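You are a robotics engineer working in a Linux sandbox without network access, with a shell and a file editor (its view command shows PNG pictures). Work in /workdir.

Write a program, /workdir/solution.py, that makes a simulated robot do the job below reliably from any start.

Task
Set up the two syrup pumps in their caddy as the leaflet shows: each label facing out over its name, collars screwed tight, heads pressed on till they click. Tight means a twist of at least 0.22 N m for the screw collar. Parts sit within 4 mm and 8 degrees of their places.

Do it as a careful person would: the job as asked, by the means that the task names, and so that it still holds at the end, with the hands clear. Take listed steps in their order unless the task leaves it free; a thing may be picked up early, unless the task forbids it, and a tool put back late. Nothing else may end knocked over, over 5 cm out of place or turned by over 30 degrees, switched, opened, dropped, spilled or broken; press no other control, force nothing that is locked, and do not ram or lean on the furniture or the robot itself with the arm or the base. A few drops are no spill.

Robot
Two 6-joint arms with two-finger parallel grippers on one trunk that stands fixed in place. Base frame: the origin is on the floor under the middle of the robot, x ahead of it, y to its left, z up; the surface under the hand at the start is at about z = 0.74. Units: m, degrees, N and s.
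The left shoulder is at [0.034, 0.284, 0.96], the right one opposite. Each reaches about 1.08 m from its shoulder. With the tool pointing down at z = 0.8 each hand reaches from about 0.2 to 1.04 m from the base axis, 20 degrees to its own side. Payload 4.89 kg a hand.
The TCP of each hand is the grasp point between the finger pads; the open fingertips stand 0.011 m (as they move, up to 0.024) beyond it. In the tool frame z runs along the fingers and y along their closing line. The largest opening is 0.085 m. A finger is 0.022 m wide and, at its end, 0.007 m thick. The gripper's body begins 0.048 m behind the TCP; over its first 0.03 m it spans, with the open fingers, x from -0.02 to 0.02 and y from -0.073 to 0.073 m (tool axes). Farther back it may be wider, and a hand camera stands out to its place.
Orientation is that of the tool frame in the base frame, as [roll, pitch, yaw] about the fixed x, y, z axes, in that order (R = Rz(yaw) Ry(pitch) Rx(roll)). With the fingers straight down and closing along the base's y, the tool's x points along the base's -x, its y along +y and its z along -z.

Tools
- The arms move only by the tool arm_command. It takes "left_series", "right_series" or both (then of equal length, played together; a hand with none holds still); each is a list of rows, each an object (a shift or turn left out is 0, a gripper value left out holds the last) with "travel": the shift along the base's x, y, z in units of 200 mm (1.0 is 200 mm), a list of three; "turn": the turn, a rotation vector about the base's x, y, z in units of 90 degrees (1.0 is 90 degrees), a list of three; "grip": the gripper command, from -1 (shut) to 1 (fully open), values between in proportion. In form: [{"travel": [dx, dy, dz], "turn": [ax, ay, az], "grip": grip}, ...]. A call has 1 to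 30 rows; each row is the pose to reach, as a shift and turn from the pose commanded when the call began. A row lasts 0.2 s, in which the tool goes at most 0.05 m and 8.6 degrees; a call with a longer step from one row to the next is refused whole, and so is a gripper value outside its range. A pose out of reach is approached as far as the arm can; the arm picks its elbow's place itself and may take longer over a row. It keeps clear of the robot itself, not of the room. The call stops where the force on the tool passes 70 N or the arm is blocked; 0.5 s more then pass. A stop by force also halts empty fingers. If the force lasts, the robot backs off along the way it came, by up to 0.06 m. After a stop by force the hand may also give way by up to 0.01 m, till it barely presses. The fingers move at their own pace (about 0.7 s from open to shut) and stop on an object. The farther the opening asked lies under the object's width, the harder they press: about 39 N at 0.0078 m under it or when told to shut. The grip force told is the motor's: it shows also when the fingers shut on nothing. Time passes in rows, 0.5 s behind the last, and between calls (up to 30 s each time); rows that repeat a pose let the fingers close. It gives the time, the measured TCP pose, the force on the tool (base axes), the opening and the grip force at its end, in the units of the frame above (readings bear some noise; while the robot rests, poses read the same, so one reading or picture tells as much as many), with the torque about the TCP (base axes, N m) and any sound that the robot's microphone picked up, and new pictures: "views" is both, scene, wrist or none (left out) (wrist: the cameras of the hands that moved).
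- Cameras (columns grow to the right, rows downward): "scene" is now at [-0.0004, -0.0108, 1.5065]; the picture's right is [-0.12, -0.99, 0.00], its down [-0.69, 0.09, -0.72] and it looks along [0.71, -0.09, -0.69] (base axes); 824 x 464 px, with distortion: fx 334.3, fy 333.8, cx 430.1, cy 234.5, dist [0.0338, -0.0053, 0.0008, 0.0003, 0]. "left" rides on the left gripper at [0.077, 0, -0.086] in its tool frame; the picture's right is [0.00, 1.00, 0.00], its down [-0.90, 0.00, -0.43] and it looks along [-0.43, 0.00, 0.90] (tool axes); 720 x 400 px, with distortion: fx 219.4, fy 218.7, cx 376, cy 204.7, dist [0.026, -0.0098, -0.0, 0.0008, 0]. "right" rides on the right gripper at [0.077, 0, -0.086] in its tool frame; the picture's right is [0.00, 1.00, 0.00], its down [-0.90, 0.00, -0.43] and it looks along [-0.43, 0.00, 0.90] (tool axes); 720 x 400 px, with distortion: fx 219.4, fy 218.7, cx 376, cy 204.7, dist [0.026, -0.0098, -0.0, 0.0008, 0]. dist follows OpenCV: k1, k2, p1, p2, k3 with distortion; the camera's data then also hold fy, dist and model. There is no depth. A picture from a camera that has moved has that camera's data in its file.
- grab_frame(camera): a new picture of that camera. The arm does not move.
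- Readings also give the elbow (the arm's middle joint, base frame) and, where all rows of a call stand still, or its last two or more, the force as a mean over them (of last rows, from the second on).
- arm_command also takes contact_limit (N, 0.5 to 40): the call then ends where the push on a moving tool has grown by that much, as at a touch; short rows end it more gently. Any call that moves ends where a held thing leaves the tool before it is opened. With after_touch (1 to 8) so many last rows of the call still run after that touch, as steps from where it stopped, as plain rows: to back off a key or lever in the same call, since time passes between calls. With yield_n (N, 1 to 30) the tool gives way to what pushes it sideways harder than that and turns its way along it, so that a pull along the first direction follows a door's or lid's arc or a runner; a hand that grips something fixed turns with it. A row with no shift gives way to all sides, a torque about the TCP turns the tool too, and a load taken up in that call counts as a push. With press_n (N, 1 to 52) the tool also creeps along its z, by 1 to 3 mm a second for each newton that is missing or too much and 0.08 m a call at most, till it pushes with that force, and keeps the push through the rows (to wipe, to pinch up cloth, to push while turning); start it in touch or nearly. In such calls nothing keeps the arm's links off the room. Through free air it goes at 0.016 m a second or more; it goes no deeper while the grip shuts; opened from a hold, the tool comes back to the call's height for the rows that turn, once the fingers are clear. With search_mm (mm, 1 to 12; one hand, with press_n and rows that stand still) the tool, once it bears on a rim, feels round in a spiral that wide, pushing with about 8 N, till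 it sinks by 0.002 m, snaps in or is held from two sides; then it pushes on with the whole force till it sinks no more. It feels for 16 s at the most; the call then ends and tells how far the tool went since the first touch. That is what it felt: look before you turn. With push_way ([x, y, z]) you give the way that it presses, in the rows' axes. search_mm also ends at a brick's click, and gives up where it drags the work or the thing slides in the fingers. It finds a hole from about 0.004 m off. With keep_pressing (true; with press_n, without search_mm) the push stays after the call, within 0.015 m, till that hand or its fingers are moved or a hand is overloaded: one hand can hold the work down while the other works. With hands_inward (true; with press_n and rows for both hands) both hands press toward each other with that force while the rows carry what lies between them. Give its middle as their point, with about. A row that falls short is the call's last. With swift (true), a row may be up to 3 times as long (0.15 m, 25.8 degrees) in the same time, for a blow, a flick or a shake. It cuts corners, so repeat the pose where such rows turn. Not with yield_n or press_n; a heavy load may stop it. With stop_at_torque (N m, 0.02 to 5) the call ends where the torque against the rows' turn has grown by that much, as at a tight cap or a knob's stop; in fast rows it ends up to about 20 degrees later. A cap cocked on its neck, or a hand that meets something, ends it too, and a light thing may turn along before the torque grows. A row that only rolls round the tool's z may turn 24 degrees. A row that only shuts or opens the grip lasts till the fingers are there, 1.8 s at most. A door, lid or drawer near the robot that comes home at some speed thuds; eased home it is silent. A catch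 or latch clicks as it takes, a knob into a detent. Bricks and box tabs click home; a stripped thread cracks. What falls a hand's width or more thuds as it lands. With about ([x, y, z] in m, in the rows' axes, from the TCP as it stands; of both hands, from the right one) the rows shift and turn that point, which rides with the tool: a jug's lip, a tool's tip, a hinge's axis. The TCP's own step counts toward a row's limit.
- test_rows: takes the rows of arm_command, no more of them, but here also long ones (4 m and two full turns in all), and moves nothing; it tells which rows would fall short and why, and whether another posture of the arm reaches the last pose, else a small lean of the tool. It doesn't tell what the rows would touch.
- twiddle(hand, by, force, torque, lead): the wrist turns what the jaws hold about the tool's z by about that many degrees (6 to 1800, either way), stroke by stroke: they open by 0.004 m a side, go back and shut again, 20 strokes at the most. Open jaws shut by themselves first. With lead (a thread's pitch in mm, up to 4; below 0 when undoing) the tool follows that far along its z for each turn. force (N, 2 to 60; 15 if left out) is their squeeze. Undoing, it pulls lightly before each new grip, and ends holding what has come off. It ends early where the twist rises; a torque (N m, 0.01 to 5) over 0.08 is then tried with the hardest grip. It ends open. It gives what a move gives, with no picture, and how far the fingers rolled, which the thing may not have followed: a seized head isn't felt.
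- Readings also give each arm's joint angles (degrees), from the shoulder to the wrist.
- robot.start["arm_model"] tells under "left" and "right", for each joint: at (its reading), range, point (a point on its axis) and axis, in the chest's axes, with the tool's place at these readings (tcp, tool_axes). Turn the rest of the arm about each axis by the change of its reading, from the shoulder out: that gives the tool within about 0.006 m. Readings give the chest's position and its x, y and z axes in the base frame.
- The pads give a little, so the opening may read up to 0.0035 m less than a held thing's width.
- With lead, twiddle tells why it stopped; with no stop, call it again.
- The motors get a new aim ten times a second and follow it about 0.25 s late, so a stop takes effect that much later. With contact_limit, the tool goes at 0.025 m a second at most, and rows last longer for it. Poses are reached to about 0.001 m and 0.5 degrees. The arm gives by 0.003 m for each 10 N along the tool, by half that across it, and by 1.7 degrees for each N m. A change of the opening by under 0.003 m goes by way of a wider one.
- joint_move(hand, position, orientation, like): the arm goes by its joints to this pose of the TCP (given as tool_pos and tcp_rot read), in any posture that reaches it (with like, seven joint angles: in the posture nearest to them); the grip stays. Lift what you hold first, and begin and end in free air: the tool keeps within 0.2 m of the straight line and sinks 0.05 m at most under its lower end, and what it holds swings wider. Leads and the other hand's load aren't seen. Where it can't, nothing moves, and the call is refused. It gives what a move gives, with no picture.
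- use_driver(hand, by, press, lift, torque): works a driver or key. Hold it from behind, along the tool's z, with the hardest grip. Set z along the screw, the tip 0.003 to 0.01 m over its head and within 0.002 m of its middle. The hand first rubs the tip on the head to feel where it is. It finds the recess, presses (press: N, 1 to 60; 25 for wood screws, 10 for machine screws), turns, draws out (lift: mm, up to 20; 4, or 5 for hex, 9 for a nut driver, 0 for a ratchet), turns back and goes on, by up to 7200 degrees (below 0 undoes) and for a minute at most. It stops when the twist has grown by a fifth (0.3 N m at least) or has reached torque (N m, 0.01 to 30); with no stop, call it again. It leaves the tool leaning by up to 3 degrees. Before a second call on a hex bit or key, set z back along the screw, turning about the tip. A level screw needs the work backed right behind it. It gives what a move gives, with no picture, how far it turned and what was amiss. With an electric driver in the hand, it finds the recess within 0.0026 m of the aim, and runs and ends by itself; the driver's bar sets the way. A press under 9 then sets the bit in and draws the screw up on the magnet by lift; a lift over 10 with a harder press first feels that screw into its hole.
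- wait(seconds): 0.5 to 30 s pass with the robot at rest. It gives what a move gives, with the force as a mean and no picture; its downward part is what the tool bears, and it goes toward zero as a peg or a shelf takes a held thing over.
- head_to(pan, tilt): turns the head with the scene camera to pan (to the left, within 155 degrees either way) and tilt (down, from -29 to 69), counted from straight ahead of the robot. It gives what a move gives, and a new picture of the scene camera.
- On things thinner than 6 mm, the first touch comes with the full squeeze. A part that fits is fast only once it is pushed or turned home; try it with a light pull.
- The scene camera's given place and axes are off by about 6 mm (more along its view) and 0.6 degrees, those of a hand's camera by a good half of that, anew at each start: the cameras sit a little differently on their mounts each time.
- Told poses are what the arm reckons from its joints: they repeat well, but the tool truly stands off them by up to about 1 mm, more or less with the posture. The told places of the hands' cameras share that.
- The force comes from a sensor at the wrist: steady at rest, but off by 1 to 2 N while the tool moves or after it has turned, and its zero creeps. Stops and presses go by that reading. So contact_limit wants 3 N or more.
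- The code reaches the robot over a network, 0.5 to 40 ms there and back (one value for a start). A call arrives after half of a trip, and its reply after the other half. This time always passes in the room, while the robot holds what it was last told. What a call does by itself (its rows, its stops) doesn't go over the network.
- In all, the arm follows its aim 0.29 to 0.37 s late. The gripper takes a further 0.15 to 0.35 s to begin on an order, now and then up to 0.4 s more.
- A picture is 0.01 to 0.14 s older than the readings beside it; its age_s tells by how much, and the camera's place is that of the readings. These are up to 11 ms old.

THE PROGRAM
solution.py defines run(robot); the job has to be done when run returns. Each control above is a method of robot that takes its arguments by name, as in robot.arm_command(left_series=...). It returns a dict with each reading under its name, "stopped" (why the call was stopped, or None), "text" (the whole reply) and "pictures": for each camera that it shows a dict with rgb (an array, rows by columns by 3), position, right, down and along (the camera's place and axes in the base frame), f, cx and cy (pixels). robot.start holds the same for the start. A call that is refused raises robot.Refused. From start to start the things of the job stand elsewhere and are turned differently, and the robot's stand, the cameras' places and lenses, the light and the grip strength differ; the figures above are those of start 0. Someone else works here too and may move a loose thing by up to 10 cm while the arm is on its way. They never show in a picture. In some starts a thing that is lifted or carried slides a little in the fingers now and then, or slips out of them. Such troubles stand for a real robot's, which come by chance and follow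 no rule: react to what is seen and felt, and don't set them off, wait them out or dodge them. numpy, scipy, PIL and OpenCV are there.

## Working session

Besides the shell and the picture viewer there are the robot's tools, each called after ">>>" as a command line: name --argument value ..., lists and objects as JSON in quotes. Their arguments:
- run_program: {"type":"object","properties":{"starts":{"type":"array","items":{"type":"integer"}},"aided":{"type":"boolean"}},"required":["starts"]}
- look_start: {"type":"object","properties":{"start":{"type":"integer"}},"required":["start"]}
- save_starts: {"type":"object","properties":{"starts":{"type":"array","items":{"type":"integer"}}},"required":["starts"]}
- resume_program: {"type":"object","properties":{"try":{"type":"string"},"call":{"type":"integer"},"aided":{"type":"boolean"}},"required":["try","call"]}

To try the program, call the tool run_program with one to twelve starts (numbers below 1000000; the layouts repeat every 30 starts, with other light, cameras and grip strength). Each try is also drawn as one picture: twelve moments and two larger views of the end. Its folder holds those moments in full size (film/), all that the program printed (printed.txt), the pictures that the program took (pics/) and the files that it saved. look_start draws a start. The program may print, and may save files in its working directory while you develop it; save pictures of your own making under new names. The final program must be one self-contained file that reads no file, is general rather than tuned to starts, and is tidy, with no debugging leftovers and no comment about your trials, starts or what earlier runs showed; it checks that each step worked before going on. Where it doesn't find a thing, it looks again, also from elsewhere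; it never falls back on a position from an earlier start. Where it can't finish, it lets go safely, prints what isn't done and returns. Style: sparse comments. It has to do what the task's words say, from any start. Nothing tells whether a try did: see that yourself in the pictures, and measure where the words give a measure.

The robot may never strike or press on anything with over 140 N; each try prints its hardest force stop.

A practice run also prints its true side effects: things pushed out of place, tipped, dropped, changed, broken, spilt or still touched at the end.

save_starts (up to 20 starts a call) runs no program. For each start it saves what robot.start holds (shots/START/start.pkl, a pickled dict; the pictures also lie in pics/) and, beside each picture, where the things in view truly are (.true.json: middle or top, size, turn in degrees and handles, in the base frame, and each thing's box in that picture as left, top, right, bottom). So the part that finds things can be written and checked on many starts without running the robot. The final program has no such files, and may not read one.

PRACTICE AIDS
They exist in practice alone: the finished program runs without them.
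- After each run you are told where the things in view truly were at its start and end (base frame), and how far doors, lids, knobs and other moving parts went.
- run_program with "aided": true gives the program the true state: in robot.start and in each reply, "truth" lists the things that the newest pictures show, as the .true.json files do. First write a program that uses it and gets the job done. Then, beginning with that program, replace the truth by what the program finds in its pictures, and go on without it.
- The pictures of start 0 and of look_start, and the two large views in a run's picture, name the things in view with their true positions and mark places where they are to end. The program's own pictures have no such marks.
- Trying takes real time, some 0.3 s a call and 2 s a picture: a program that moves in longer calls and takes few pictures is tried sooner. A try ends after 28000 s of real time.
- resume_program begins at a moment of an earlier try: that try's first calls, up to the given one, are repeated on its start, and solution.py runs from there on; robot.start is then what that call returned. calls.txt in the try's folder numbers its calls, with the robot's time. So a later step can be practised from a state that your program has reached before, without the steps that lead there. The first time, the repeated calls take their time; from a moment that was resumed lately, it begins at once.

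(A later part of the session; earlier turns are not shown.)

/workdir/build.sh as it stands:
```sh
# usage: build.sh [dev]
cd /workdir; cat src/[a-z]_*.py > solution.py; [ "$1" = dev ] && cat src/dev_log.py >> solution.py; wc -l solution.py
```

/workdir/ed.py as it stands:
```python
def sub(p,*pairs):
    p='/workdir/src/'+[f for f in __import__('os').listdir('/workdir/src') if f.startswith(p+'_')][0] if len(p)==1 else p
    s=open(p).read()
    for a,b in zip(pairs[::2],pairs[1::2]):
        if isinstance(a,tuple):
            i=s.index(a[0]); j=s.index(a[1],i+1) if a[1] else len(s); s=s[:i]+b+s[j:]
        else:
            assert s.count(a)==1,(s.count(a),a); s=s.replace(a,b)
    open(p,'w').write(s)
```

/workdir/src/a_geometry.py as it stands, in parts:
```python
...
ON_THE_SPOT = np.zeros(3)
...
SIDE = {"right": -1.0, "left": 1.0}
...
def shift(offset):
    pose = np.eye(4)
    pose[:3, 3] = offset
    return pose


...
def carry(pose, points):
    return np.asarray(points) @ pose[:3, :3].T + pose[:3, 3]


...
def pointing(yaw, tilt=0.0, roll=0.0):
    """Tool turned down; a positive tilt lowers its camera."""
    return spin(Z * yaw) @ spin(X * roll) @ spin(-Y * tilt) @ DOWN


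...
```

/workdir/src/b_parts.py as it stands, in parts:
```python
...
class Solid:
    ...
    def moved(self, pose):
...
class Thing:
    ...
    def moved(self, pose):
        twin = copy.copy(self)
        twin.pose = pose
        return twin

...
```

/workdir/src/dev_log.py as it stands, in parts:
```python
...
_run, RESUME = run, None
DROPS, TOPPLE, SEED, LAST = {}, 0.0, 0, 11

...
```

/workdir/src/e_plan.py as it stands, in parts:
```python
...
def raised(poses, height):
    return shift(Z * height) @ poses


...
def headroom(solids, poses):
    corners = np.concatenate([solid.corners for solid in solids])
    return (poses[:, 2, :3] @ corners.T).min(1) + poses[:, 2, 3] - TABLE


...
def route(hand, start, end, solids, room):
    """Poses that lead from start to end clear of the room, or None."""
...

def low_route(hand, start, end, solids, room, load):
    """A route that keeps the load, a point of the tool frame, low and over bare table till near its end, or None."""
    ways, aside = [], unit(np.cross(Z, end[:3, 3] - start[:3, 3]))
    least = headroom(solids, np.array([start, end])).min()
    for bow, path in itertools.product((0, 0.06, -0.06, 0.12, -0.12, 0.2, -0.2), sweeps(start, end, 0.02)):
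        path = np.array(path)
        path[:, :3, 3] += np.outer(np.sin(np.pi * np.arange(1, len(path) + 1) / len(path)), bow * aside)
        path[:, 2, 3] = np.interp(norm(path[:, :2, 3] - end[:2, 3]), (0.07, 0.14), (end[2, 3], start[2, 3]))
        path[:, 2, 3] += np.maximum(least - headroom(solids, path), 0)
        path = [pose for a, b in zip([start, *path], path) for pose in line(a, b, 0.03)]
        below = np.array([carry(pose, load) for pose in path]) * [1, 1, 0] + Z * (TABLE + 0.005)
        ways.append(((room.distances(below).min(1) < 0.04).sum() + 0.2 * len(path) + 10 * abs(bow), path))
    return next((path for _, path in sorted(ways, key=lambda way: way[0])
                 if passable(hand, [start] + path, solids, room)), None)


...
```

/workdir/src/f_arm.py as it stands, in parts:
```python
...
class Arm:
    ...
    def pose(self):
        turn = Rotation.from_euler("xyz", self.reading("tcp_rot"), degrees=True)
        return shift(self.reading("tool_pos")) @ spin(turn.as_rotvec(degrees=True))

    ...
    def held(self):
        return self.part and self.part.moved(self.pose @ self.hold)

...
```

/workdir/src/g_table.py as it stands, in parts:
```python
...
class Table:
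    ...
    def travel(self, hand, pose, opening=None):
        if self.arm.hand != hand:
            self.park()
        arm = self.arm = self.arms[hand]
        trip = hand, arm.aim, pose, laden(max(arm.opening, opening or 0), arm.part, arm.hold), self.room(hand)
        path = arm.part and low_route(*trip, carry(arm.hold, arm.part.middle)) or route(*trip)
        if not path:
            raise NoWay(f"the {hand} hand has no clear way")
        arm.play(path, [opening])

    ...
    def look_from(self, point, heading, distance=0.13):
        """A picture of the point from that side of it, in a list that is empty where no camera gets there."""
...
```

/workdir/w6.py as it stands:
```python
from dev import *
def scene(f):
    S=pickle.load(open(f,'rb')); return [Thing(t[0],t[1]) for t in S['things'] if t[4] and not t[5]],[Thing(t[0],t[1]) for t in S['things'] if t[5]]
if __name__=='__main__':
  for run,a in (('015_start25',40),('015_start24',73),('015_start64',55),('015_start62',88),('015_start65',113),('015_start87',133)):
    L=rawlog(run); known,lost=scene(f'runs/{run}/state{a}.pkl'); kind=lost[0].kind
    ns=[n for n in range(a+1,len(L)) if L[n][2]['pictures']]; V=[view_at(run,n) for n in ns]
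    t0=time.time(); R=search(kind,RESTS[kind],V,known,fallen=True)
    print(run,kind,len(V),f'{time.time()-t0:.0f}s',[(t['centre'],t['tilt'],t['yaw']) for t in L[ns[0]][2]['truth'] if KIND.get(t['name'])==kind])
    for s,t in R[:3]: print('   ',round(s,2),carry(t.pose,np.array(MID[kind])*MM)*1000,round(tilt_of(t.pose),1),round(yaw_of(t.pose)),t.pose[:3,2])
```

View /tmp/a.png

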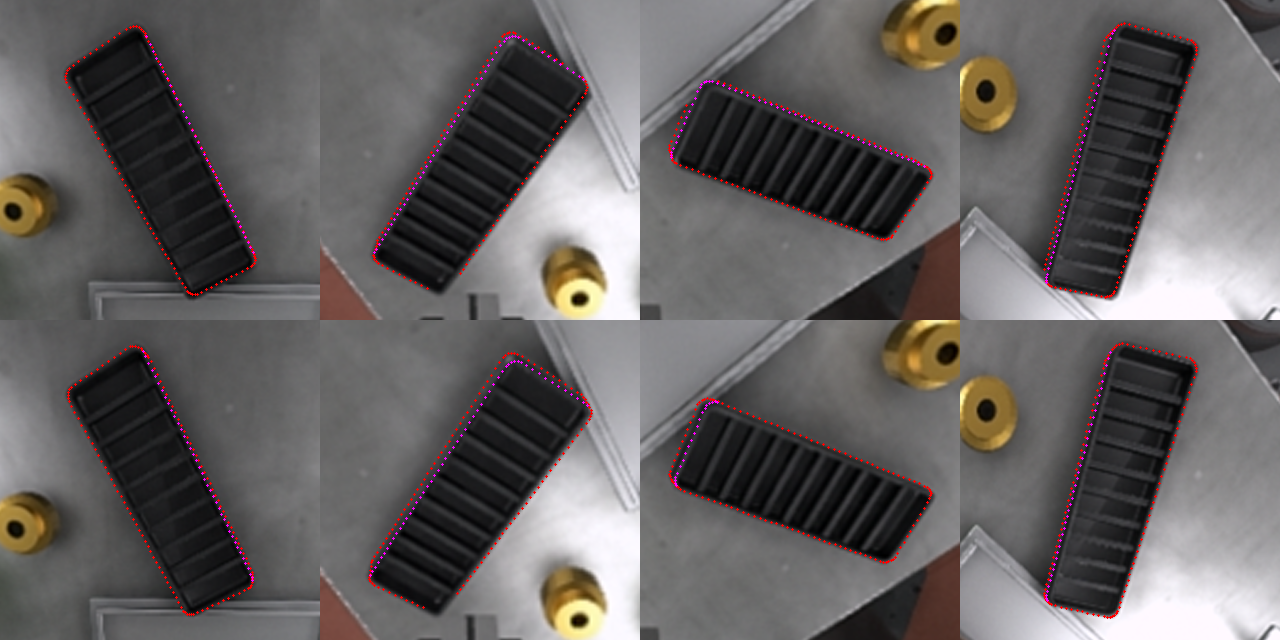

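```bash
cd /workdir && export OMP_NUM_THREADS=1 OPENBLAS_NUM_THREADS=1 && python - <<'E'
from ed import sub
sub('d','''                fits += [(0.9, thing, quality, seen)] * bool(headroom(thing.solids, thing.pose[None]) > -0.004)
''','''                sunk = max(0.0, -headroom(thing.solids, thing.pose[None])[0])
                fits += [(0.93, thing.moved(raised(thing.pose, sunk)), quality, seen)] * bool(sunk < 0.008)
''')
sub('g','self.look_from(point, heading, 0.09)','self.look_from(point, heading, 0.11)')
sub('h',('        ways = [(Z, 5), (Z, 1, ON_THE_SPOT)]','            ways = [(Z, 2.5)'),'''        across, lever = arm.pose[:3, 1], held.centre - carry(arm.pose, Z * 0.018)
        ways = [(Z, 5), (Z, 1, ON_THE_SPOT)] + [(across, 1.5, lever)] * (held.kind == "catcher")
        if held.kind == "barrel":
''','how far the held part has slid down in the fingers, or a barrel has swung','how far the held part has slid down in the fingers, or a long one has swung')
E
python w6.py | head -2; sleep 420; cat /tmp/sim.txt | cut -c1-230
```

```text
015_start25 catcher 4 3s [([0.574, -0.081, 0.756], 5, -152.0)]
    0.76 [573.44 -81.74 757.54] 7.1 28 [-0.04 -0.12  0.99]
 0 DRAG30/0 bar:r0.4/90 DOWN cad:r0.1 cat:r3.7 lim:r0.8/30 man:r0.3/15 bar:r0.5/45 bar:r0.9/45 plu:r0.4/15 col:r1.1/15 hea:r0.3/15 hea:r0.4/15 303s cpu7
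 1 cat:r1.4/15 DOWN cat:r1.6 lim:r0.1 man:l0.1 bar:r0.4/45 bar:r0.6/90 DOWN bar:r0.4/45 plu:l0.3 col:r0.2 col:l1.1/15 hea:l0.0 hea:r0.6/30 329s cpu10
 2 bar:r0.2/90 DOWN cat:r1.6 lim:r0.0 man:r0.3/15 bar:l0.4/45 bar:l-0.1/70 DOWN bar:l0.4/45 plu:l0.3 plu:l0.5/15 col:r0.2 col:r1.1/15 hea:r0.1 DOWN hea:l0.3/15 348s cpu9
 3 DRAG15/-25 cad:l0.0 cat:l1.5 lim:r0.3/15 man:r0.3 bar:l4.5/75 bar:l0.5/90 DOWN bar:l0.4/45 plu:l0.5/15 plu:l0.3 col:l1.1/15 col:r0.9 hea:r0.3/15 314s cpu7
 4 DRAG44/0 cad:l0.0 cat:l1.5 lim:r0.1 man:r0.9/15 bar:l0.4/45 bar:l0.9/90 DOWN bar:l0.4/45 plu:l0.3 col:r0.3 col:r1.1/15 hea:l0.1 hea:r0.6/30 328s cpu9
 5 cat:r1.6 lim:r0.0 man:r0.3 bar:l2.9/60 bar:l1.9/90 DOWN bar:l0.4/45 plu:r0.3 plu:r0.4/15 col:r0.2 col:r0.6 hea:r0.0 hea:r0.3/15 293s cpu8
 6 cat:r1.6 lim:r0.0 man:r0.0 bar:r0.4/45 bar:l3.5/90 DOWN bar:l0.4/45 plu:r0.3 col:r0.2 hea:r0.1 301s cpu7
 7 cat:r1.5 lim:r0.1 man:r0.1 bar:l0.4/45 bar:l4.6/75 plu:l0.3 col:r0.2 col:l1.0 hea:r0.0 hea:r0.1 300s cpu6
 8 cat:l1.5 lim:l0.0 man:r0.6/30 bar:l0.4/45 bar:l3.1/75 plu:l0.3 plu:l0.4/15 col:l0.2 col:l1.1/15 hea:r0.5/15 hea:r0.1 DOWN hea:l0.3/15 290s cpu5
 9 FAIL cat:r1.6 lim:r0.3/15 man:r0.3/15 bar:l4.7/75 bar:l1.4/110 [the left hand has no clear way] bar:l1.4/110 [the left hand has no clear way] bar:l2.0/110 [the left hand has no clear way] bar:l2.6/110 [the left hand has no clea
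10 cat:r1.5 lim:r0.0 man:r0.3/15 DOWN man:r0.3/15 bar:l1.4/45 bar:l-0.1/70 DOWN bar:l0.4/45 plu:r0.3 plu:r0.4/15 col:r0.2 col:r1.1/15 hea:r0.1 hea:l0.3/15 335s cpu14
11 cat:r1.6 lim:r0.1 man:r0.0 bar:l0.4/45 bar:l0.4/90 DOWN bar:l0.4/45 plu:r0.3 plu:l0.3 col:r0.2 hea:r0.1 313s cpu9
12 cat:r1.5 lim:r0.2 man:r0.1 bar:r0.2/70 DOWN bar:r0.4/45 bar:l0.5/90 DOWN bar:r0.4/45 plu:l0.3 plu:r0.3 col:r0.5 col:r0.2 hea:l0.1 hea:r0.1 332s cpu11
13 DRAG30/0 cad:l0.0 cat:l1.5 lim:r0.2 man:r0.3/15 bar:r2.6/75 bar:r0.2/90 DOWN bar:r0.4/45 plu:l0.4/15 plu:l0.3 col:r0.4 col:r1.1/15 hea:r0.3/15 hea:l0.1 307s cpu7
14 cat:r1.6 lim:r0.1 man:r0.3/15 bar:r0.4/45 bar:l0.4/90 DOWN bar:l0.5/45 plu:r0.3 plu:r0.5/15 col:r0.2 col:r1.1/15 hea:r0.1 hea:r0.4/15 292s cpu8
15 DRAG44/-25 cad:l0.3/15 cat:l1.5 lim:r0.3/15 DOWN lim:l0.3/15 man:r0.8/30 bar:l2.3/90 DOWN bar:r0.6/45 bar:l1.6/90 DOWN bar:r0.4/45 plu:l0.4/15 col:l1.1/15 hea:l0.5/30 hea:r0.3/15 372s cpu12
16 cat:r1.6 lim:r0.3/15 man:r0.0 bar:l4.9/75 bar:l1.5/110 [the left hand has no clear way] bar:l1.5/110 [the left hand has no clear way] bar:l2.0/90 DOWN bar:l0.4/45 plu:r0.5/15 plu:r0.3 col:r1.0 col:r0.2 hea:r0.3/15 hea:r0.1 294s
17 DRAG30/0 cad:r0.0 cat:r1.6 lim:r0.1 man:r0.0 bar:l3.9/75 bar:l1.6/90 DOWN bar:l0.4/45 plu:r0.3 plu:r0.5/15 col:r0.2 hea:r0.1 hea:r2.6/30 DOWN hea:r0.3 336s cpu12
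18 cat:r1.5 lim:r0.0 man:r0.1 bar:l0.4/45 bar:r2.9/75 plu:r0.3 plu:r0.4/15 col:r0.2 hea:r0.1 284s cpu6
19 cat:r1.6 lim:r0.3/15 man:r0.0 bar:r0.4/45 bar:r0.2/90 DOWN bar:r0.4/45 plu:r0.4/15 plu:l0.4/15 col:r1.1/15 col:r0.2 hea:r0.3/15 hea:r0.1 294s cpu6
20 cat:r1.6 lim:r0.1 man:r0.3/15 bar:l5.5/75 bar:l1.1/70 DOWN bar:l0.4/45 plu:l0.5/15 plu:l0.3 col:r0.3 col:r0.2 hea:r0.3/15 hea:r0.1 302s cpu8
21 cat:r1.5 lim:r0.0 man:l0.1 bar:r1.9/60 bar:l2.9/75 plu:r0.3 plu:r0.4/15 col:r0.2 col:l0.6 hea:r0.1 hea:r0.3/15 293s cpu7
22 cat:r1.6 lim:r0.0 man:r0.3/15 bar:l0.8/45 bar:r3.0/75 plu:r0.3 plu:r0.4/15 col:r0.2 col:r1.1/15 hea:r0.1 hea:r0.3/15 287s cpu5
23 cat:r1.5 lim:l1.8/15 man:l0.3/15 bar:l0.4/45 bar:l0.4/90 DOWN bar:r0.4/45 plu:l0.3 plu:r0.3 col:r0.2 hea:l0.1 hea:r0.1 323s cpu8
24 cat:r1.6 lim:r0.1 man:r0.1 bar:r0.4/45 bar:l2.7/60 plu:r0.3 col:r0.2 hea:r0.0 hea:r0.1 280s cpu7
25 cat:r1.6 lim:r0.0 man:r0.0 bar:r0.5/45 bar:r0.7/45 plu:r0.3 col:r0.2 hea:r0.1 280s cpu5
26 cat:r1.5 lim:r0.1 man:r0.4/15 bar:l0.8/45 bar:l5.0/75 plu:r0.3 plu:r0.5/15 col:r0.2 col:r0.7 hea:r0.1 hea:r0.3/15 278s cpu6
27 cat:r1.6 lim:r0.1 man:r0.1 bar:l2.8/90 DOWN bar:l0.4/45 bar:l0.7/110 DOWN bar:r0.4/45 plu:l0.3 plu:l0.5/15 col:l0.2 col:r1.1 hea:l0.1 hea:r0.1 339s cpu11
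28 cat:r1.5 lim:r0.3/15 man:r0.2 bar:l0.8/45 bar:l0.2/90 DOWN bar:r0.4/45 plu:l0.3 plu:l0.4/15 col:r1.1/15 col:r1.5/30 hea:l0.2 hea:r0.3 309s cpu8
29 DRAG44/-25 cad:r0.3/15 cat:r1.5 lim:r0.3/15 man:r0.5/15 bar:r0.4/45 bar:l0.2/90 DOWN bar:r0.4/45 plu:r0.4/15 col:r1.1/15 hea:r0.3/15 hea:r0.6/15 309s cpu7
```

```bash
cd /workdir && export OMP_NUM_THREADS=1 OPENBLAS_NUM_THREADS=1 && python - <<'E'
from ed import sub
sub('e','''def low_route(''','''def detour(hand, start, end, solids, room):
    """A route by way of an easy pose high over the table, or None."""
    for yaw in (0, 70, -70):
        easy = shift([0.65, 0.3 * SIDE[hand], 1.05]) @ pointing(yaw)
        if (first := route(hand, start, easy, solids, room)) and (second := route(hand, easy, end, solids, room)):
            return first + second
    return None


def low_route(''')
sub('g','''        path = arm.part and low_route(*trip, carry(arm.hold, arm.part.middle)) or route(*trip)
''','''        if arm.part:
            path = low_route(*trip, carry(arm.hold, arm.part.middle)) or route(*trip)
        else:
            path = route(*trip) or detour(*trip)
''')
sub('/workdir/src/dev_log.py','DROPS, TOPPLE, SEED, LAST = {}, 0.0, 0, 11','DROPS, TOPPLE, SEED, LAST = dict(catcher=1, lime=1, mango=1, barrel=1), 0.6, 0, 5')
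E
python sim.py 9 16 | cut -c1-230; bash build.sh dev
```

```text
 9 cat:r1.6 lim:r0.3/15 man:r0.3/15 bar:l4.7/75 bar:l1.4/110 DOWN bar:l0.5/45 plu:l0.4/15 plu:r0.4/15 col:l1.1/15 col:l5.2/45 hea:l0.4/15 hea:r0.6/15 380s cpu18
16 cat:r1.6 lim:r0.3/15 man:r0.0 bar:l4.9/75 bar:l1.5/110 DOWN bar:l0.4/45 plu:r0.5/15 plu:r0.3 col:r1.0 col:r0.2 hea:r0.3/15 hea:r0.1 303s cpu10
1929 solution.py
```

>>> run_program --starts '[61,62,65,69,25,24,66,78]' --aided true

```text
start 61: the program ran to its end; ended at 1071 s after 380 calls; force stops 0; side effects: sp barrel1 on the floor; picture: runs/017_start61/film.png
truly, at the start (base frame, m): syrup caddy middle [0.806, 0.049, 0.762], turned 13.0 degrees; drip catcher middle [0.84, -0.112, 0.748], turned -177.0 degrees; lime syrup bottle middle [0.864, -0.196, 0.806], turned 173.0 degrees; pump barrel middle [0.614, 0.238, 0.753], turned -94.0 degrees; pump plunger middle [0.726, 0.212, 0.792], turned -83.0 degrees; mango syrup bottle middle [0.592, -0.162, 0.806], turned -149.0 degrees; pump barrel middle [0.583, -0.023, 0.75], turned 79.0 degrees; pump plunger middle [0.664, 0.205, 0.792], turned -83.0 degrees; screw collar middle [0.651, -0.003, 0.756], turned 103.0 degrees; pump head middle [0.641, -0.269, 0.752], turned 18.0 degrees; screw collar middle [0.754, -0.242, 0.756], turned 22.0 degrees; pump head middle [0.876, -0.31, 0.752], turned -137.0 degrees; drying stand middle [0.756, 0.216, 0.803], turned -83.0 degrees; red tape gun middle [0.724, 0.419, 0.769], turned 10.0 degrees; blue brewing cup middle [0.72, -0.475, 0.77], turned -90.0 degrees; coffee press middle [0.605, -0.475, 0.757], turned -90.0 degrees
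truly, at the end (base frame, m): syrup caddy middle [0.806, 0.049, 0.762], turned 13.0 degrees; drip catcher middle [0.812, 0.019, 0.756], turned -167.0 degrees; lime syrup bottle middle [0.751, 0.069, 0.814], turned 13.0 degrees; pump barrel middle [0.614, 0.238, 0.753], turned -94.0 degrees; pump plunger middle [0.726, 0.212, 0.792], turned -83.0 degrees; mango syrup bottle middle [0.967, 0.02, 0.769], turned -163.0 degrees; pump barrel middle [0.357, -0.245, 0.01], turned 178.0 degrees; pump plunger middle [0.664, 0.205, 0.792], turned -83.0 degrees; screw collar middle [0.594, -0.109, 0.756], turned 52.0 degrees; pump head middle [0.641, -0.269, 0.752], turned 18.0 degrees; screw collar middle [0.754, -0.242, 0.756], turned 22.0 degrees; pump head middle [0.876, -0.31, 0.752], turned -137.0 degrees; red filter lid middle [0.61, -0.57, 0.753], turned -90.0 degrees; brown carton back bottom flap middle [0.606, 0.65, 0.751], turned to 0.0 degrees (shut 90.0, open 0.0); brown carton right bottom flap middle [0.61, 0.62, 0.744], turned to -0.0 degrees (shut 90.0, open 0.0); coffee press middle [0.605, -0.475, 0.757], turned -90.0 degrees
truly, parts that move: brown carton back bottom flap turns from 90 (shut) to 0 (open) degrees: 0 at the start, 0 to 0 on the way, 0 at the end; brown carton right bottom flap turns from 90 (shut) to 0 (open) degrees: -0 at the start, -0 to -0 on the way, -0 at the end; brown carton back top flap turns from 90 (shut) to 0 (open) degrees: 0 at the start, 0 to 0 on the way, 0 at the end; brown carton right wall turns from 90 (shut) to 0 (open) degrees: 2 at the start, 2 to 2 on the way, 2 at the end; brown carton right top flap turns from 90 (shut) to 0 (open) degrees: -0 at the start, -0 to -0 on the way, -0 at the end; brown carton back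 wall turns from 90 (shut) to 0 (open) degrees: 178 at the start, 178 to 178 on the way, 178 at the end
the catcher slipped out of the fingers
the lime slipped out of the fingers
the collar is not where it was
the lime is not where it was
the mango slipped out of the fingers
no hand can bring the mango to its place
no hand can bring the mango to its place
no hand can bring the mango to its place
no hand can bring the mango to its place
no hand can bring the mango to its place
no hand can bring the mango to its place
no hand can bring the mango to its place
no hand can bring the mango to its place
no hand can bring the mango to its place
no hand can bring the mango to its place
no hand can bring the mango to its place
no hand can bring the mango to its place
not done: mango on caddy
not done: barrel on lime
not done: barrel on mango

start 62: the program ran to its end; ended at 673 s after 264 calls; force stops 0; side effects: none; picture: runs/017_start62/film.png
truly, at the start (base frame, m): syrup caddy middle [0.837, -0.023, 0.762], turned 38.0 degrees; drip catcher middle [0.623, -0.038, 0.748], turned -83.0 degrees; lime syrup bottle middle [0.85, -0.23, 0.806], turned -11.0 degrees; pump barrel middle [0.61, 0.096, 0.761], turned 171.0 degrees; pump plunger middle [0.71, 0.189, 0.792], turned -86.0 degrees; mango syrup bottle middle [0.84, -0.375, 0.806], turned -175.0 degrees; pump barrel middle [0.537, 0.127, 0.75], turned -15.0 degrees; pump plunger middle [0.648, 0.185, 0.792], turned -86.0 degrees; screw collar middle [0.681, -0.18, 0.756], turned 120.0 degrees; pump head middle [0.943, -0.297, 0.752], turned -179.0 degrees; screw collar middle [0.647, -0.316, 0.756], turned -78.0 degrees; pump head middle [0.572, -0.302, 0.752], turned 145.0 degrees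; red tape gun middle [0.724, 0.369, 0.769], turned 10.0 degrees; drying stand middle [0.741, 0.192, 0.803], turned -86.0 degrees; brown carton right bottom flap middle [0.61, 0.57, 0.744], turned to -0.0 degrees (shut 90.0, open 0.0); coffee press middle [0.605, -0.525, 0.757], turned -90.0 degrees
truly, at the end (base frame, m): syrup caddy middle [0.837, -0.023, 0.762], turned 38.0 degrees; drip catcher middle [0.855, -0.046, 0.756], turned -142.0 degrees; lime syrup bottle middle [0.778, -0.028, 0.814], turned 38.0 degrees; pump barrel middle [0.857, 0.033, 0.829], turned 83.0 degrees; pump plunger middle [0.71, 0.189, 0.792], turned -86.0 degrees; mango syrup bottle middle [0.858, 0.033, 0.814], turned 37.0 degrees; pump barrel middle [0.779, -0.029, 0.829], turned 22.0 degrees; pump plunger middle [0.648, 0.185, 0.792], turned -86.0 degrees; screw collar middle [0.681, -0.18, 0.756], turned 120.0 degrees; pump head middle [0.906, -0.385, 0.752], turned -158.0 degrees; screw collar middle [0.647, -0.316, 0.756], turned -78.0 degrees; pump head middle [0.572, -0.302, 0.752], turned 145.0 degrees; brown carton back bottom flap middle [0.606, 0.6, 0.751], turned to 0.0 degrees (shut 90.0, open 0.0); coffee press middle [0.605, -0.525, 0.757], turned -90.0 degrees; brown carton right bottom flap middle [0.61, 0.57, 0.744], turned to -0.0 degrees (shut 90.0, open 0.0); red filter lid middle [0.61, -0.62, 0.753], turned -90.0 degrees
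truly, parts that move: brown carton right bottom flap turns from 90 (shut) to 0 (open) degrees: -0 at the start, -0 to -0 on the way, -0 at the end; brown carton back bottom flap turns from 90 (shut) to 0 (open) degrees: 0 at the start, 0 to 0 on the way, 0 at the end; brown carton front bottom flap turns from 90 (shut) to 0 (open) degrees: 0 at the start, 0 to 0 on the way, 0 at the end; brown carton back top flap turns from 90 (shut) to 0 (open) degrees: 0 at the start, 0 to 0 on the way, 0 at the end; brown carton right wall turns from 90 (shut) to 0 (open) degrees: 2 at the start, 2 to 2 on the way, 2 at the end; brown carton right top flap turns from 90 (shut) to 0 (open) degrees: -0 at the start, -0 to -0 on the way, -0 at the end
the barrel slipped out of the fingers
the catcher slipped out of the fingers
the lime slipped out of the fingers
the head is not where it was
the lime does not show where it should be
the lime is not where it was
the mango slipped out of the fingers

start 65: the program ran to its end; ended at 3058 s after 1227 calls; force stops 0; side effects: sp barrel1 on the floor; picture: runs/017_start65/film.png
truly, at the start (base frame, m): syrup caddy middle [0.793, -0.057, 0.762], turned -19.0 degrees; drip catcher middle [0.592, -0.118, 0.748], turned -93.0 degrees; lime syrup bottle middle [0.786, -0.258, 0.806], turned -81.0 degrees; pump barrel middle [0.842, 0.172, 0.753], turned -61.0 degrees; pump plunger middle [0.773, 0.125, 0.792], turned -102.0 degrees; mango syrup bottle middle [0.768, -0.385, 0.806], turned -177.0 degrees; pump barrel middle [0.661, 0.166, 0.75], turned 174.0 degrees; pump plunger middle [0.712, 0.138, 0.792], turned -102.0 degrees; screw collar middle [0.897, -0.364, 0.756], turned -126.0 degrees; pump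 head middle [0.585, -0.254, 0.752], turned 54.0 degrees; screw collar middle [0.669, -0.241, 0.756], turned -9.0 degrees; pump head middle [0.616, -0.381, 0.752], turned 33.0 degrees; red tape gun middle [0.724, 0.369, 0.769], turned 10.0 degrees; blue brewing cup middle [0.72, -0.525, 0.77], turned -90.0 degrees; drying stand middle [0.803, 0.119, 0.803], turned -102.0 degrees; brown carton right bottom flap middle [0.61, 0.57, 0.744], turned to -0.0 degrees (shut 90.0, open 0.0)
truly, at the end (base frame, m): syrup caddy middle [0.793, -0.057, 0.762], turned -19.0 degrees; drip catcher middle [0.782, -0.086, 0.756], turned -19.0 degrees; lime syrup bottle middle [0.756, -0.011, 0.814], turned -19.0 degrees; pump barrel middle [0.755, -0.011, 0.829], turned -24.0 degrees; pump plunger middle [0.773, 0.125, 0.792], turned -102.0 degrees; mango syrup bottle middle [0.85, -0.044, 0.814], turned -19.0 degrees; pump barrel middle [0.378, 0.119, 0.01], turned 162.0 degrees; pump plunger middle [0.712, 0.138, 0.792], turned -102.0 degrees; screw collar middle [0.897, -0.364, 0.756], turned -126.0 degrees; pump head middle [0.585, -0.254, 0.752], turned 54.0 degrees; screw collar middle [0.669, -0.241, 0.756], turned -9.0 degrees; pump head middle [0.616, -0.381, 0.752], turned 33.0 degrees; brown carton back bottom flap middle [0.606, 0.6, 0.751], turned to 0.0 degrees (shut 90.0, open 0.0); coffee press middle [0.605, -0.525, 0.757], turned -90.0 degrees; brown carton right bottom flap middle [0.61, 0.57, 0.744], turned to -0.0 degrees (shut 90.0, open 0.0); red filter lid middle [0.61, -0.62, 0.753], turned -90.0 degrees
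truly, parts that move: brown carton right bottom flap turns from 90 (shut) to 0 (open) degrees: -0 at the start, -0 to -0 on the way, -0 at the end; brown carton back bottom flap turns from 90 (shut) to 0 (open) degrees: 0 at the start, 0 to 0 on the way, 0 at the end; brown carton front bottom flap turns from 90 (shut) to 0 (open) degrees: 0 at the start, 0 to 0 on the way, 0 at the end; brown carton right wall turns from 90 (shut) to 0 (open) degrees: 2 at the start, 2 to 2 on the way, 2 at the end; brown carton back top flap turns from 90 (shut) to 0 (open) degrees: 0 at the start, 0 to 0 on the way, 0 at the end; brown carton right top flap turns from 90 (shut) to 0 (open) degrees: -0 at the start, -0 to -0 on the way, -0 at the end; brown carton back wall turns from 90 (shut) to 0 (open) degrees: 178 at the start, 178 to 178 on the way, 178 at the end; brown carton left top flap turns from 90 (shut) to 0 (open) degrees: 0 at the start, 0 to 0 on the way, 0 at the end
the catcher slipped out of the fingers
the fingers missed the catcher
the lime slipped out of the fingers
the mango slipped out of the fingers
the mango is not where it was
the barrel slipped out of the fingers
the fingers missed the barrel
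the fingers missed the barrel
the barrel does not show where it should be
the barrel does not show where it should be
the barrel does not show where it should be
no hand can bring the barrel to its place
the barrel is nowhere to be seen
no hand can bring the barrel to its place
no hand can bring the barrel to its place
the barrel is nowhere to be seen
the barrel does not show where it should be
no hand can bring the barrel to its place
the barrel is nowhere to be seen
no hand can bring the barrel to its place
not done: barrel on mango

start 69: the program ran to its end; ended at 919 s after 351 calls; force stops 0; side effects: none; picture: runs/017_start69/film.png
truly, at the start (base frame, m): syrup caddy middle [0.839, -0.03, 0.762], turned -90.0 degrees; drip catcher middle [0.669, 0.049, 0.748], turned -26.0 degrees; lime syrup bottle middle [0.927, -0.195, 0.806], turned 174.0 degrees; pump barrel middle [0.823, 0.259, 0.753], turned 155.0 degrees; pump plunger middle [0.764, 0.19, 0.792], turned -90.0 degrees; mango syrup bottle middle [0.801, -0.208, 0.806], turned 136.0 degrees; pump barrel middle [0.98, 0.114, 0.75], turned 45.0 degrees; pump plunger middle [0.702, 0.19, 0.792], turned -90.0 degrees; screw collar middle [0.949, 0.048, 0.756], turned 14.0 degrees; pump head middle [0.617, -0.39, 0.752], turned 16.0 degrees; screw collar middle [0.691, -0.094, 0.756], turned 130.0 degrees; pump head middle [0.692, -0.175, 0.752], turned 86.0 degrees; drying stand middle [0.795, 0.19, 0.803], turned -90.0 degrees; red tape gun middle [0.774, 0.419, 0.769], turned 10.0 degrees; coffee press middle [0.655, -0.475, 0.757], turned -90.0 degrees; blue brewing cup middle [0.77, -0.475, 0.77], turned -90.0 degrees
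truly, at the end (base frame, m): syrup caddy middle [0.839, -0.03, 0.762], turned -90.0 degrees; drip catcher middle [0.809, -0.03, 0.756], turned -90.0 degrees; lime syrup bottle middle [0.871, 0.02, 0.814], turned -91.0 degrees; pump barrel middle [0.823, 0.259, 0.753], turned 155.0 degrees; pump plunger middle [0.764, 0.19, 0.792], turned -90.0 degrees; mango syrup bottle middle [0.983, -0.152, 0.769], turned 35.0 degrees; pump barrel middle [0.976, 0.11, 0.75], turned 45.0 degrees; pump plunger middle [0.702, 0.19, 0.792], turned -90.0 degrees; screw collar middle [0.949, 0.048, 0.756], turned 14.0 degrees; pump head middle [0.617, -0.39, 0.752], turned 16.0 degrees; screw collar middle [0.691, -0.094, 0.756], turned 130.0 degrees; pump head middle [0.692, -0.175, 0.752], turned 86.0 degrees; red filter lid middle [0.66, -0.57, 0.753], turned -90.0 degrees; brown carton back bottom flap middle [0.656, 0.65, 0.751], turned to 0.0 degrees (shut 90.0, open 0.0); brown carton right bottom flap middle [0.66, 0.62, 0.744], turned to -0.0 degrees (shut 90.0, open 0.0); coffee press middle [0.655, -0.475, 0.757], turned -90.0 degrees
truly, parts that move: brown carton back bottom flap turns from 90 (shut) to 0 (open) degrees: 0 at the start, 0 to 0 on the way, 0 at the end; brown carton right bottom flap turns from 90 (shut) to 0 (open) degrees: -0 at the start, -0 to -0 on the way, -0 at the end; brown carton back top flap turns from 90 (shut) to 0 (open) degrees: 0 at the start, 0 to 0 on the way, 0 at the end; brown carton right wall turns from 90 (shut) to 0 (open) degrees: 2 at the start, 2 to 2 on the way, 2 at the end; brown carton right top flap turns from 90 (shut) to 0 (open) degrees: -0 at the start, -0 to -0 on the way, -0 at the end
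the catcher slipped out of the fingers
the catcher does not go in
the lime slipped out of the fingers
the mango slipped out of the fingers
no hand can bring the mango to its place
no hand can bring the mango to its place
no hand can bring the mango to its place
no hand can bring the mango to its place
no hand can bring the mango to its place
no hand can bring the mango to its place
no hand can bring the mango to its place
no hand can bring the mango to its place
no hand can bring the mango to its place
no hand can bring the mango to its place
no hand can bring the mango to its place
no hand can bring the mango to its place
not done: mango on caddy
not done: barrel on lime
not done: barrel on mango

start 25: the program ran to its end; ended at 765 s after 290 calls; force stops 0; side effects: none; picture: runs/017_start25/film.png
truly, at the start (base frame, m): syrup caddy middle [0.718, -0.05, 0.762], turned -91.0 degrees; drip catcher middle [0.549, -0.083, 0.748], turned -172.0 degrees; lime syrup bottle middle [0.655, -0.272, 0.806], turned -63.0 degrees; pump barrel middle [0.875, 0.136, 0.75], turned 7.0 degrees; pump plunger middle [0.637, 0.147, 0.792], turned -77.0 degrees; mango syrup bottle middle [0.851, -0.063, 0.806], turned -106.0 degrees; pump barrel middle [0.669, 0.214, 0.75], turned -91.0 degrees; pump plunger middle [0.577, 0.133, 0.792], turned -77.0 degrees; screw collar middle [0.594, -0.178, 0.756], turned 87.0 degrees; pump head middle [0.561, -0.329, 0.752], turned -21.0 degrees; screw collar middle [0.847, -0.214, 0.756], turned -14.0 degrees; pump head middle [0.776, -0.333, 0.752], turned 62.0 degrees; blue brewing cup middle [0.67, -0.475, 0.77], turned -90.0 degrees; coffee press middle [0.555, -0.475, 0.757], turned -90.0 degrees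; red tape gun middle [0.674, 0.419, 0.769], turned 10.0 degrees; coffee glass middle [0.79, -0.475, 0.783], turned -90.0 degrees
truly, at the end (base frame, m): syrup caddy middle [0.718, -0.05, 0.762], turned -91.0 degrees; drip catcher middle [0.689, -0.049, 0.756], turned -91.0 degrees; lime syrup bottle middle [0.749, 0.0, 0.814], turned -91.0 degrees; pump barrel middle [0.875, 0.136, 0.75], turned 7.0 degrees; pump plunger middle [0.637, 0.147, 0.792], turned -77.0 degrees; mango syrup bottle middle [0.886, -0.101, 0.769], turned -109.0 degrees; pump barrel middle [0.669, 0.214, 0.75], turned -91.0 degrees; pump plunger middle [0.577, 0.133, 0.792], turned -77.0 degrees; screw collar middle [0.594, -0.178, 0.756], turned 87.0 degrees; pump head middle [0.561, -0.329, 0.752], turned -21.0 degrees; screw collar middle [0.571, -0.09, 0.756], turned 6.0 degrees; pump head middle [0.776, -0.333, 0.752], turned 62.0 degrees; red filter lid middle [0.56, -0.57, 0.753], turned -90.0 degrees; brown carton back bottom flap middle [0.556, 0.65, 0.751], turned to 0.0 degrees (shut 90.0, open 0.0); brown carton right bottom flap middle [0.56, 0.62, 0.744], turned to -0.0 degrees (shut 90.0, open 0.0); coffee press middle [0.555, -0.475, 0.757], turned -90.0 degrees
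truly, parts that move: brown carton back bottom flap turns from 90 (shut) to 0 (open) degrees: 0 at the start, 0 to 0 on the way, 0 at the end; brown carton right bottom flap turns from 90 (shut) to 0 (open) degrees: -0 at the start, -0 to -0 on the way, -0 at the end; brown carton back wall turns from 90 (shut) to 0 (open) degrees: 178 at the start, 178 to 178 on the way, 178 at the end
the catcher slipped out of the fingers
the lime slipped out of the fingers
the label of the lime does not face out
the mango slipped out of the fingers
the collar is not where it was
no hand can bring the mango to its place
no hand can bring the mango to its place
no hand can bring the mango to its place
no hand can bring the mango to its place
no hand can bring the mango to its place
no hand can bring the mango to its place
no hand can bring the mango to its place
no hand can bring the mango to its place
no hand can bring the mango to its place
no hand can bring the mango to its place
not done: mango on caddy
not done: barrel on lime
not done: barrel on mango

start 24: the program ran to its end; ended at 882 s after 332 calls; force stops 0; side effects: none; picture: runs/017_start24/film.png
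truly, at the start (base frame, m): syrup caddy middle [0.768, -0.073, 0.762], turned 55.0 degrees; drip catcher middle [0.578, -0.049, 0.748], turned -61.0 degrees; lime syrup bottle middle [0.755, -0.295, 0.806], turned -59.0 degrees; pump barrel middle [0.722, 0.068, 0.753], turned -71.0 degrees; pump plunger middle [0.718, 0.11, 0.792], turned -87.0 degrees; mango syrup bottle middle [0.856, -0.381, 0.806], turned -51.0 degrees; pump barrel middle [0.809, 0.211, 0.75], turned -93.0 degrees; pump plunger middle [0.656, 0.106, 0.792], turned -87.0 degrees; screw collar middle [0.842, -0.278, 0.756], turned -108.0 degrees; pump head middle [0.613, -0.235, 0.752], turned -92.0 degrees; screw collar middle [0.578, -0.316, 0.756], turned -68.0 degrees; pump head middle [0.693, -0.378, 0.752], turned 72.0 degrees; drying stand middle [0.749, 0.111, 0.803], turned -87.0 degrees; red tape gun middle [0.674, 0.369, 0.769], turned 10.0 degrees; blue brewing cup middle [0.67, -0.525, 0.77], turned -90.0 degrees
truly, at the end (base frame, m): syrup caddy middle [0.768, -0.073, 0.762], turned 55.0 degrees; drip catcher middle [0.791, -0.089, 0.756], turned -125.0 degrees; lime syrup bottle middle [0.713, -0.096, 0.814], turned 54.0 degrees; pump barrel middle [0.714, -0.095, 0.829], turned 25.0 degrees; pump plunger middle [0.718, 0.11, 0.792], turned -87.0 degrees; mango syrup bottle middle [0.771, -0.013, 0.814], turned 55.0 degrees; pump barrel middle [0.772, -0.014, 0.829], turned -26.0 degrees; pump plunger middle [0.656, 0.106, 0.792], turned -87.0 degrees; screw collar middle [0.842, -0.278, 0.756], turned -108.0 degrees; pump head middle [1.12, -0.525, 0.751], turned -79.0 degrees; screw collar middle [0.578, -0.342, 0.756], turned -76.0 degrees; pump head middle [0.693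, -0.378, 0.752], turned 72.0 degrees; brown carton back bottom flap middle [0.556, 0.6, 0.751], turned to 0.0 degrees (shut 90.0, open 0.0); coffee press middle [0.555, -0.525, 0.757], turned -90.0 degrees; brown carton right bottom flap middle [0.56, 0.57, 0.744], turned to -0.0 degrees (shut 90.0, open 0.0); red filter lid middle [0.56, -0.62, 0.753], turned -90.0 degrees
truly, parts that move: brown carton back bottom flap turns from 90 (shut) to 0 (open) degrees: 0 at the start, 0 to 0 on the way, 0 at the end; brown carton right bottom flap turns from 90 (shut) to 0 (open) degrees: -0 at the start, -0 to -0 on the way, -0 at the end; brown carton front bottom flap turns from 90 (shut) to 0 (open) degrees: 0 at the start, 0 to 0 on the way, 0 at the end; brown carton back wall turns from 90 (shut) to 0 (open) degrees: 178 at the start, 178 to 178 on the way, 178 at the end; brown carton right wall turns from 90 (shut) to 0 (open) degrees: 2 at the start, 2 to 2 on the way, 2 at the end; brown carton right top flap turns from 90 (shut) to 0 (open) degrees: -0 at the start, -0 to -0 on the way, -0 at the end; brown carton back top flap turns from 90 (shut) to 0 (open) degrees: 0 at the start, 0 to 0 on the way, 0 at the end
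the catcher slipped out of the fingers
the lime slipped out of the fingers
the mango slipped out of the fingers
the mango does not show where it should be
the mango slipped out of the fingers
the collar is not where it was
the barrel slipped out of the fingers

start 66: the program ran to its end; ended at 2796 s after 1013 calls; force stops 0; side effects: sp barrel0 on the floor; picture: runs/017_start66/film.png
truly, at the start (base frame, m): syrup caddy middle [0.803, -0.085, 0.762], turned -62.0 degrees; drip catcher middle [0.645, -0.302, 0.748], turned -134.0 degrees; lime syrup bottle middle [0.787, -0.362, 0.806], turned -108.0 degrees; pump barrel middle [0.561, -0.138, 0.75], turned 125.0 degrees; pump plunger middle [0.707, 0.119, 0.792], turned -72.0 degrees; mango syrup bottle middle [0.795, -0.455, 0.806], turned -57.0 degrees; pump barrel middle [0.71, 0.22, 0.75], turned -112.0 degrees; pump plunger middle [0.648, 0.1, 0.792], turned -72.0 degrees; screw collar middle [0.51, -0.313, 0.756], turned -99.0 degrees; pump head middle [0.518, -0.42, 0.752], turned -156.0 degrees; screw collar middle [0.861, -0.307, 0.756], turned -90.0 degrees; pump head middle [0.639, -0.433, 0.752], turned 10.0 degrees; red tape gun middle [0.674, 0.319, 0.769], turned 10.0 degrees; drying stand middle [0.736, 0.129, 0.803], turned -72.0 degrees; blue brewing cup middle [0.67, -0.575, 0.77], turned -90.0 degrees; coffee press middle [0.555, -0.575, 0.757], turned -90.0 degrees
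truly, at the end (base frame, m): syrup caddy middle [0.803, -0.085, 0.762], turned -62.0 degrees; drip catcher middle [0.779, -0.102, 0.76], turned -62.0 degrees; lime syrup bottle middle [0.806, -0.026, 0.814], turned -62.0 degrees; pump barrel middle [0.241, -0.16, 0.01], turned -65.0 degrees; pump plunger middle [0.707, 0.119, 0.792], turned -72.0 degrees; mango syrup bottle middle [0.855, -0.116, 0.814], turned -62.0 degrees; pump barrel middle [0.806, -0.027, 0.829], turned -101.0 degrees; pump plunger middle [0.648, 0.1, 0.792], turned -72.0 degrees; screw collar middle [0.51, -0.313, 0.756], turned -99.0 degrees; pump head middle [0.518, -0.42, 0.752], turned -156.0 degrees; screw collar middle [0.861, -0.307, 0.756], turned -90.0 degrees; pump head middle [0.639, -0.433, 0.752], turned 10.0 degrees; coffee press middle [0.555, -0.575, 0.757], turned -90.0 degrees; brown carton back bottom flap middle [0.556, 0.55, 0.751], turned to 0.0 degrees (shut 90.0, open 0.0); red filter lid middle [0.56, -0.67, 0.753], turned -90.0 degrees; brown carton right bottom flap middle [0.56, 0.52, 0.744], turned to -0.0 degrees (shut 90.0, open 0.0)
truly, parts that move: brown carton back bottom flap turns from 90 (shut) to 0 (open) degrees: 0 at the start, 0 to 0 on the way, 0 at the end; brown carton right bottom flap turns from 90 (shut) to 0 (open) degrees: -0 at the start, -0 to -0 on the way, -0 at the end; brown carton front bottom flap turns from 90 (shut) to 0 (open) degrees: 0 at the start, 0 to 0 on the way, 0 at the end; brown carton right wall turns from 90 (shut) to 0 (open) degrees: 2 at the start, 2 to 2 on the way, 2 at the end; brown carton right top flap turns from 90 (shut) to 0 (open) degrees: -0 at the start, -0 to -0 on the way, -0 at the end; brown carton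 back top flap turns from 90 (shut) to 0 (open) degrees: 0 at the start, 0 to 0 on the way, 0 at the end; brown carton front top flap turns from 90 (shut) to 0 (open) degrees: 0 at the start, 0 to 0 on the way, 0 at the end; brown carton left top flap turns from 90 (shut) to 0 (open) degrees: 0 at the start, 0 to 0 on the way, 0 at the end
the catcher slipped out of the fingers
the lime slipped out of the fingers
the barrel is not where it was
the lime can't be brought there as it is held
the mango slipped out of the fingers
the barrel is not where it was
the barrel slipped out of the fingers
the barrel does not show where it should be
the left hand has no clear way
the fingers missed the barrel
the fingers missed the barrel
the fingers missed the barrel
the fingers missed the barrel
the fingers missed the barrel
the fingers missed the barrel
the fingers missed the barrel
the fingers missed the barrel
the fingers missed the barrel
the barrel does not show where it should be
the fingers missed the barrel
the fingers missed the barrel
not done: barrel on mango

start 78: the program ran to its end; ended at 791 s after 305 calls; force stops 0; side effects: none; picture: runs/017_start78/film.png
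truly, at the start (base frame, m): syrup caddy middle [0.779, -0.132, 0.762], turned -89.0 degrees; drip catcher middle [0.569, 0.001, 0.748], turned 101.0 degrees; lime syrup bottle middle [0.876, -0.379, 0.806], turned -140.0 degrees; pump barrel middle [0.938, -0.125, 0.75], turned -23.0 degrees; pump plunger middle [0.785, 0.135, 0.792], turned -87.0 degrees; mango syrup bottle middle [0.743, -0.32, 0.806], turned 107.0 degrees; pump barrel middle [0.574, -0.137, 0.75], turned -75.0 degrees; pump plunger middle [0.723, 0.132, 0.792], turned -87.0 degrees; screw collar middle [0.736, 0.057, 0.756], turned -91.0 degrees; pump head middle [0.847, -0.281, 0.752], turned 175.0 degrees; screw collar middle [0.641, -0.338, 0.756], turned -93.0 degrees; pump head middle [0.62, -0.217, 0.752], turned -15.0 degrees; drying stand middle [0.816, 0.136, 0.803], turned -87.0 degrees; red tape gun middle [0.724, 0.319, 0.769], turned 10.0 degrees; coffee press middle [0.605, -0.575, 0.757], turned -90.0 degrees; blue brewing cup middle [0.72, -0.575, 0.77], turned -90.0 degrees
truly, at the end (base frame, m): syrup caddy middle [0.779, -0.132, 0.762], turned -89.0 degrees; drip catcher middle [0.75, -0.131, 0.756], turned 91.0 degrees; lime syrup bottle middle [0.809, -0.082, 0.814], turned -90.0 degrees; pump barrel middle [0.811, -0.18, 0.829], turned 169.0 degrees; pump plunger middle [0.785, 0.135, 0.792], turned -87.0 degrees; mango syrup bottle middle [0.811, -0.181, 0.814], turned -89.0 degrees; pump barrel middle [0.81, -0.081, 0.829], turned -33.0 degrees; pump plunger middle [0.723, 0.132, 0.792], turned -87.0 degrees; screw collar middle [0.736, 0.057, 0.756], turned -91.0 degrees; pump head middle [0.847, -0.281, 0.752], turned 175.0 degrees; screw collar middle [0.641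, -0.338, 0.756], turned -93.0 degrees; pump head middle [0.615, -0.22, 0.752], turned 3.0 degrees; brown carton back bottom flap middle [0.606, 0.55, 0.751], turned to 0.0 degrees (shut 90.0, open 0.0); coffee press middle [0.605, -0.575, 0.757], turned -90.0 degrees; brown carton right bottom flap middle [0.61, 0.52, 0.744], turned to -0.0 degrees (shut 90.0, open 0.0); red filter lid middle [0.61, -0.67, 0.753], turned -90.0 degrees
truly, parts that move: brown carton back bottom flap turns from 90 (shut) to 0 (open) degrees: 0 at the start, 0 to 0 on the way, 0 at the end; brown carton right bottom flap turns from 90 (shut) to 0 (open) degrees: -0 at the start, -0 to -0 on the way, -0 at the end; brown carton front bottom flap turns from 90 (shut) to 0 (open) degrees: 0 at the start, 0 to 0 on the way, 0 at the end; brown carton left bottom flap turns from 90 (shut) to 0 (open) degrees: 0 at the start, 0 to 0 on the way, 0 at the end; brown carton right wall turns from 90 (shut) to 0 (open) degrees: 2 at the start, 2 to 2 on the way, 2 at the end; brown carton right top flap turns from 90 (shut) to 0 (open) degrees: -0 at the start, -0 to -0 on the way, -0 at the end; brown carton back top flap turns from 90 (shut) to 0 (open) degrees: 0 at the start, 0 to 0 on the way, 0 at the end
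the catcher slipped out of the fingers
the lime slipped out of the fingers
the barrel is not where it was
the mango slipped out of the fingers
the head is not where it was
the barrel slipped out of the fingers
the barrel slipped out of the fingers
stopped in row 2 (left hand): the held thing left the tool; the commanded pose is now the measured one
the barrel slipped out of the fingers
```

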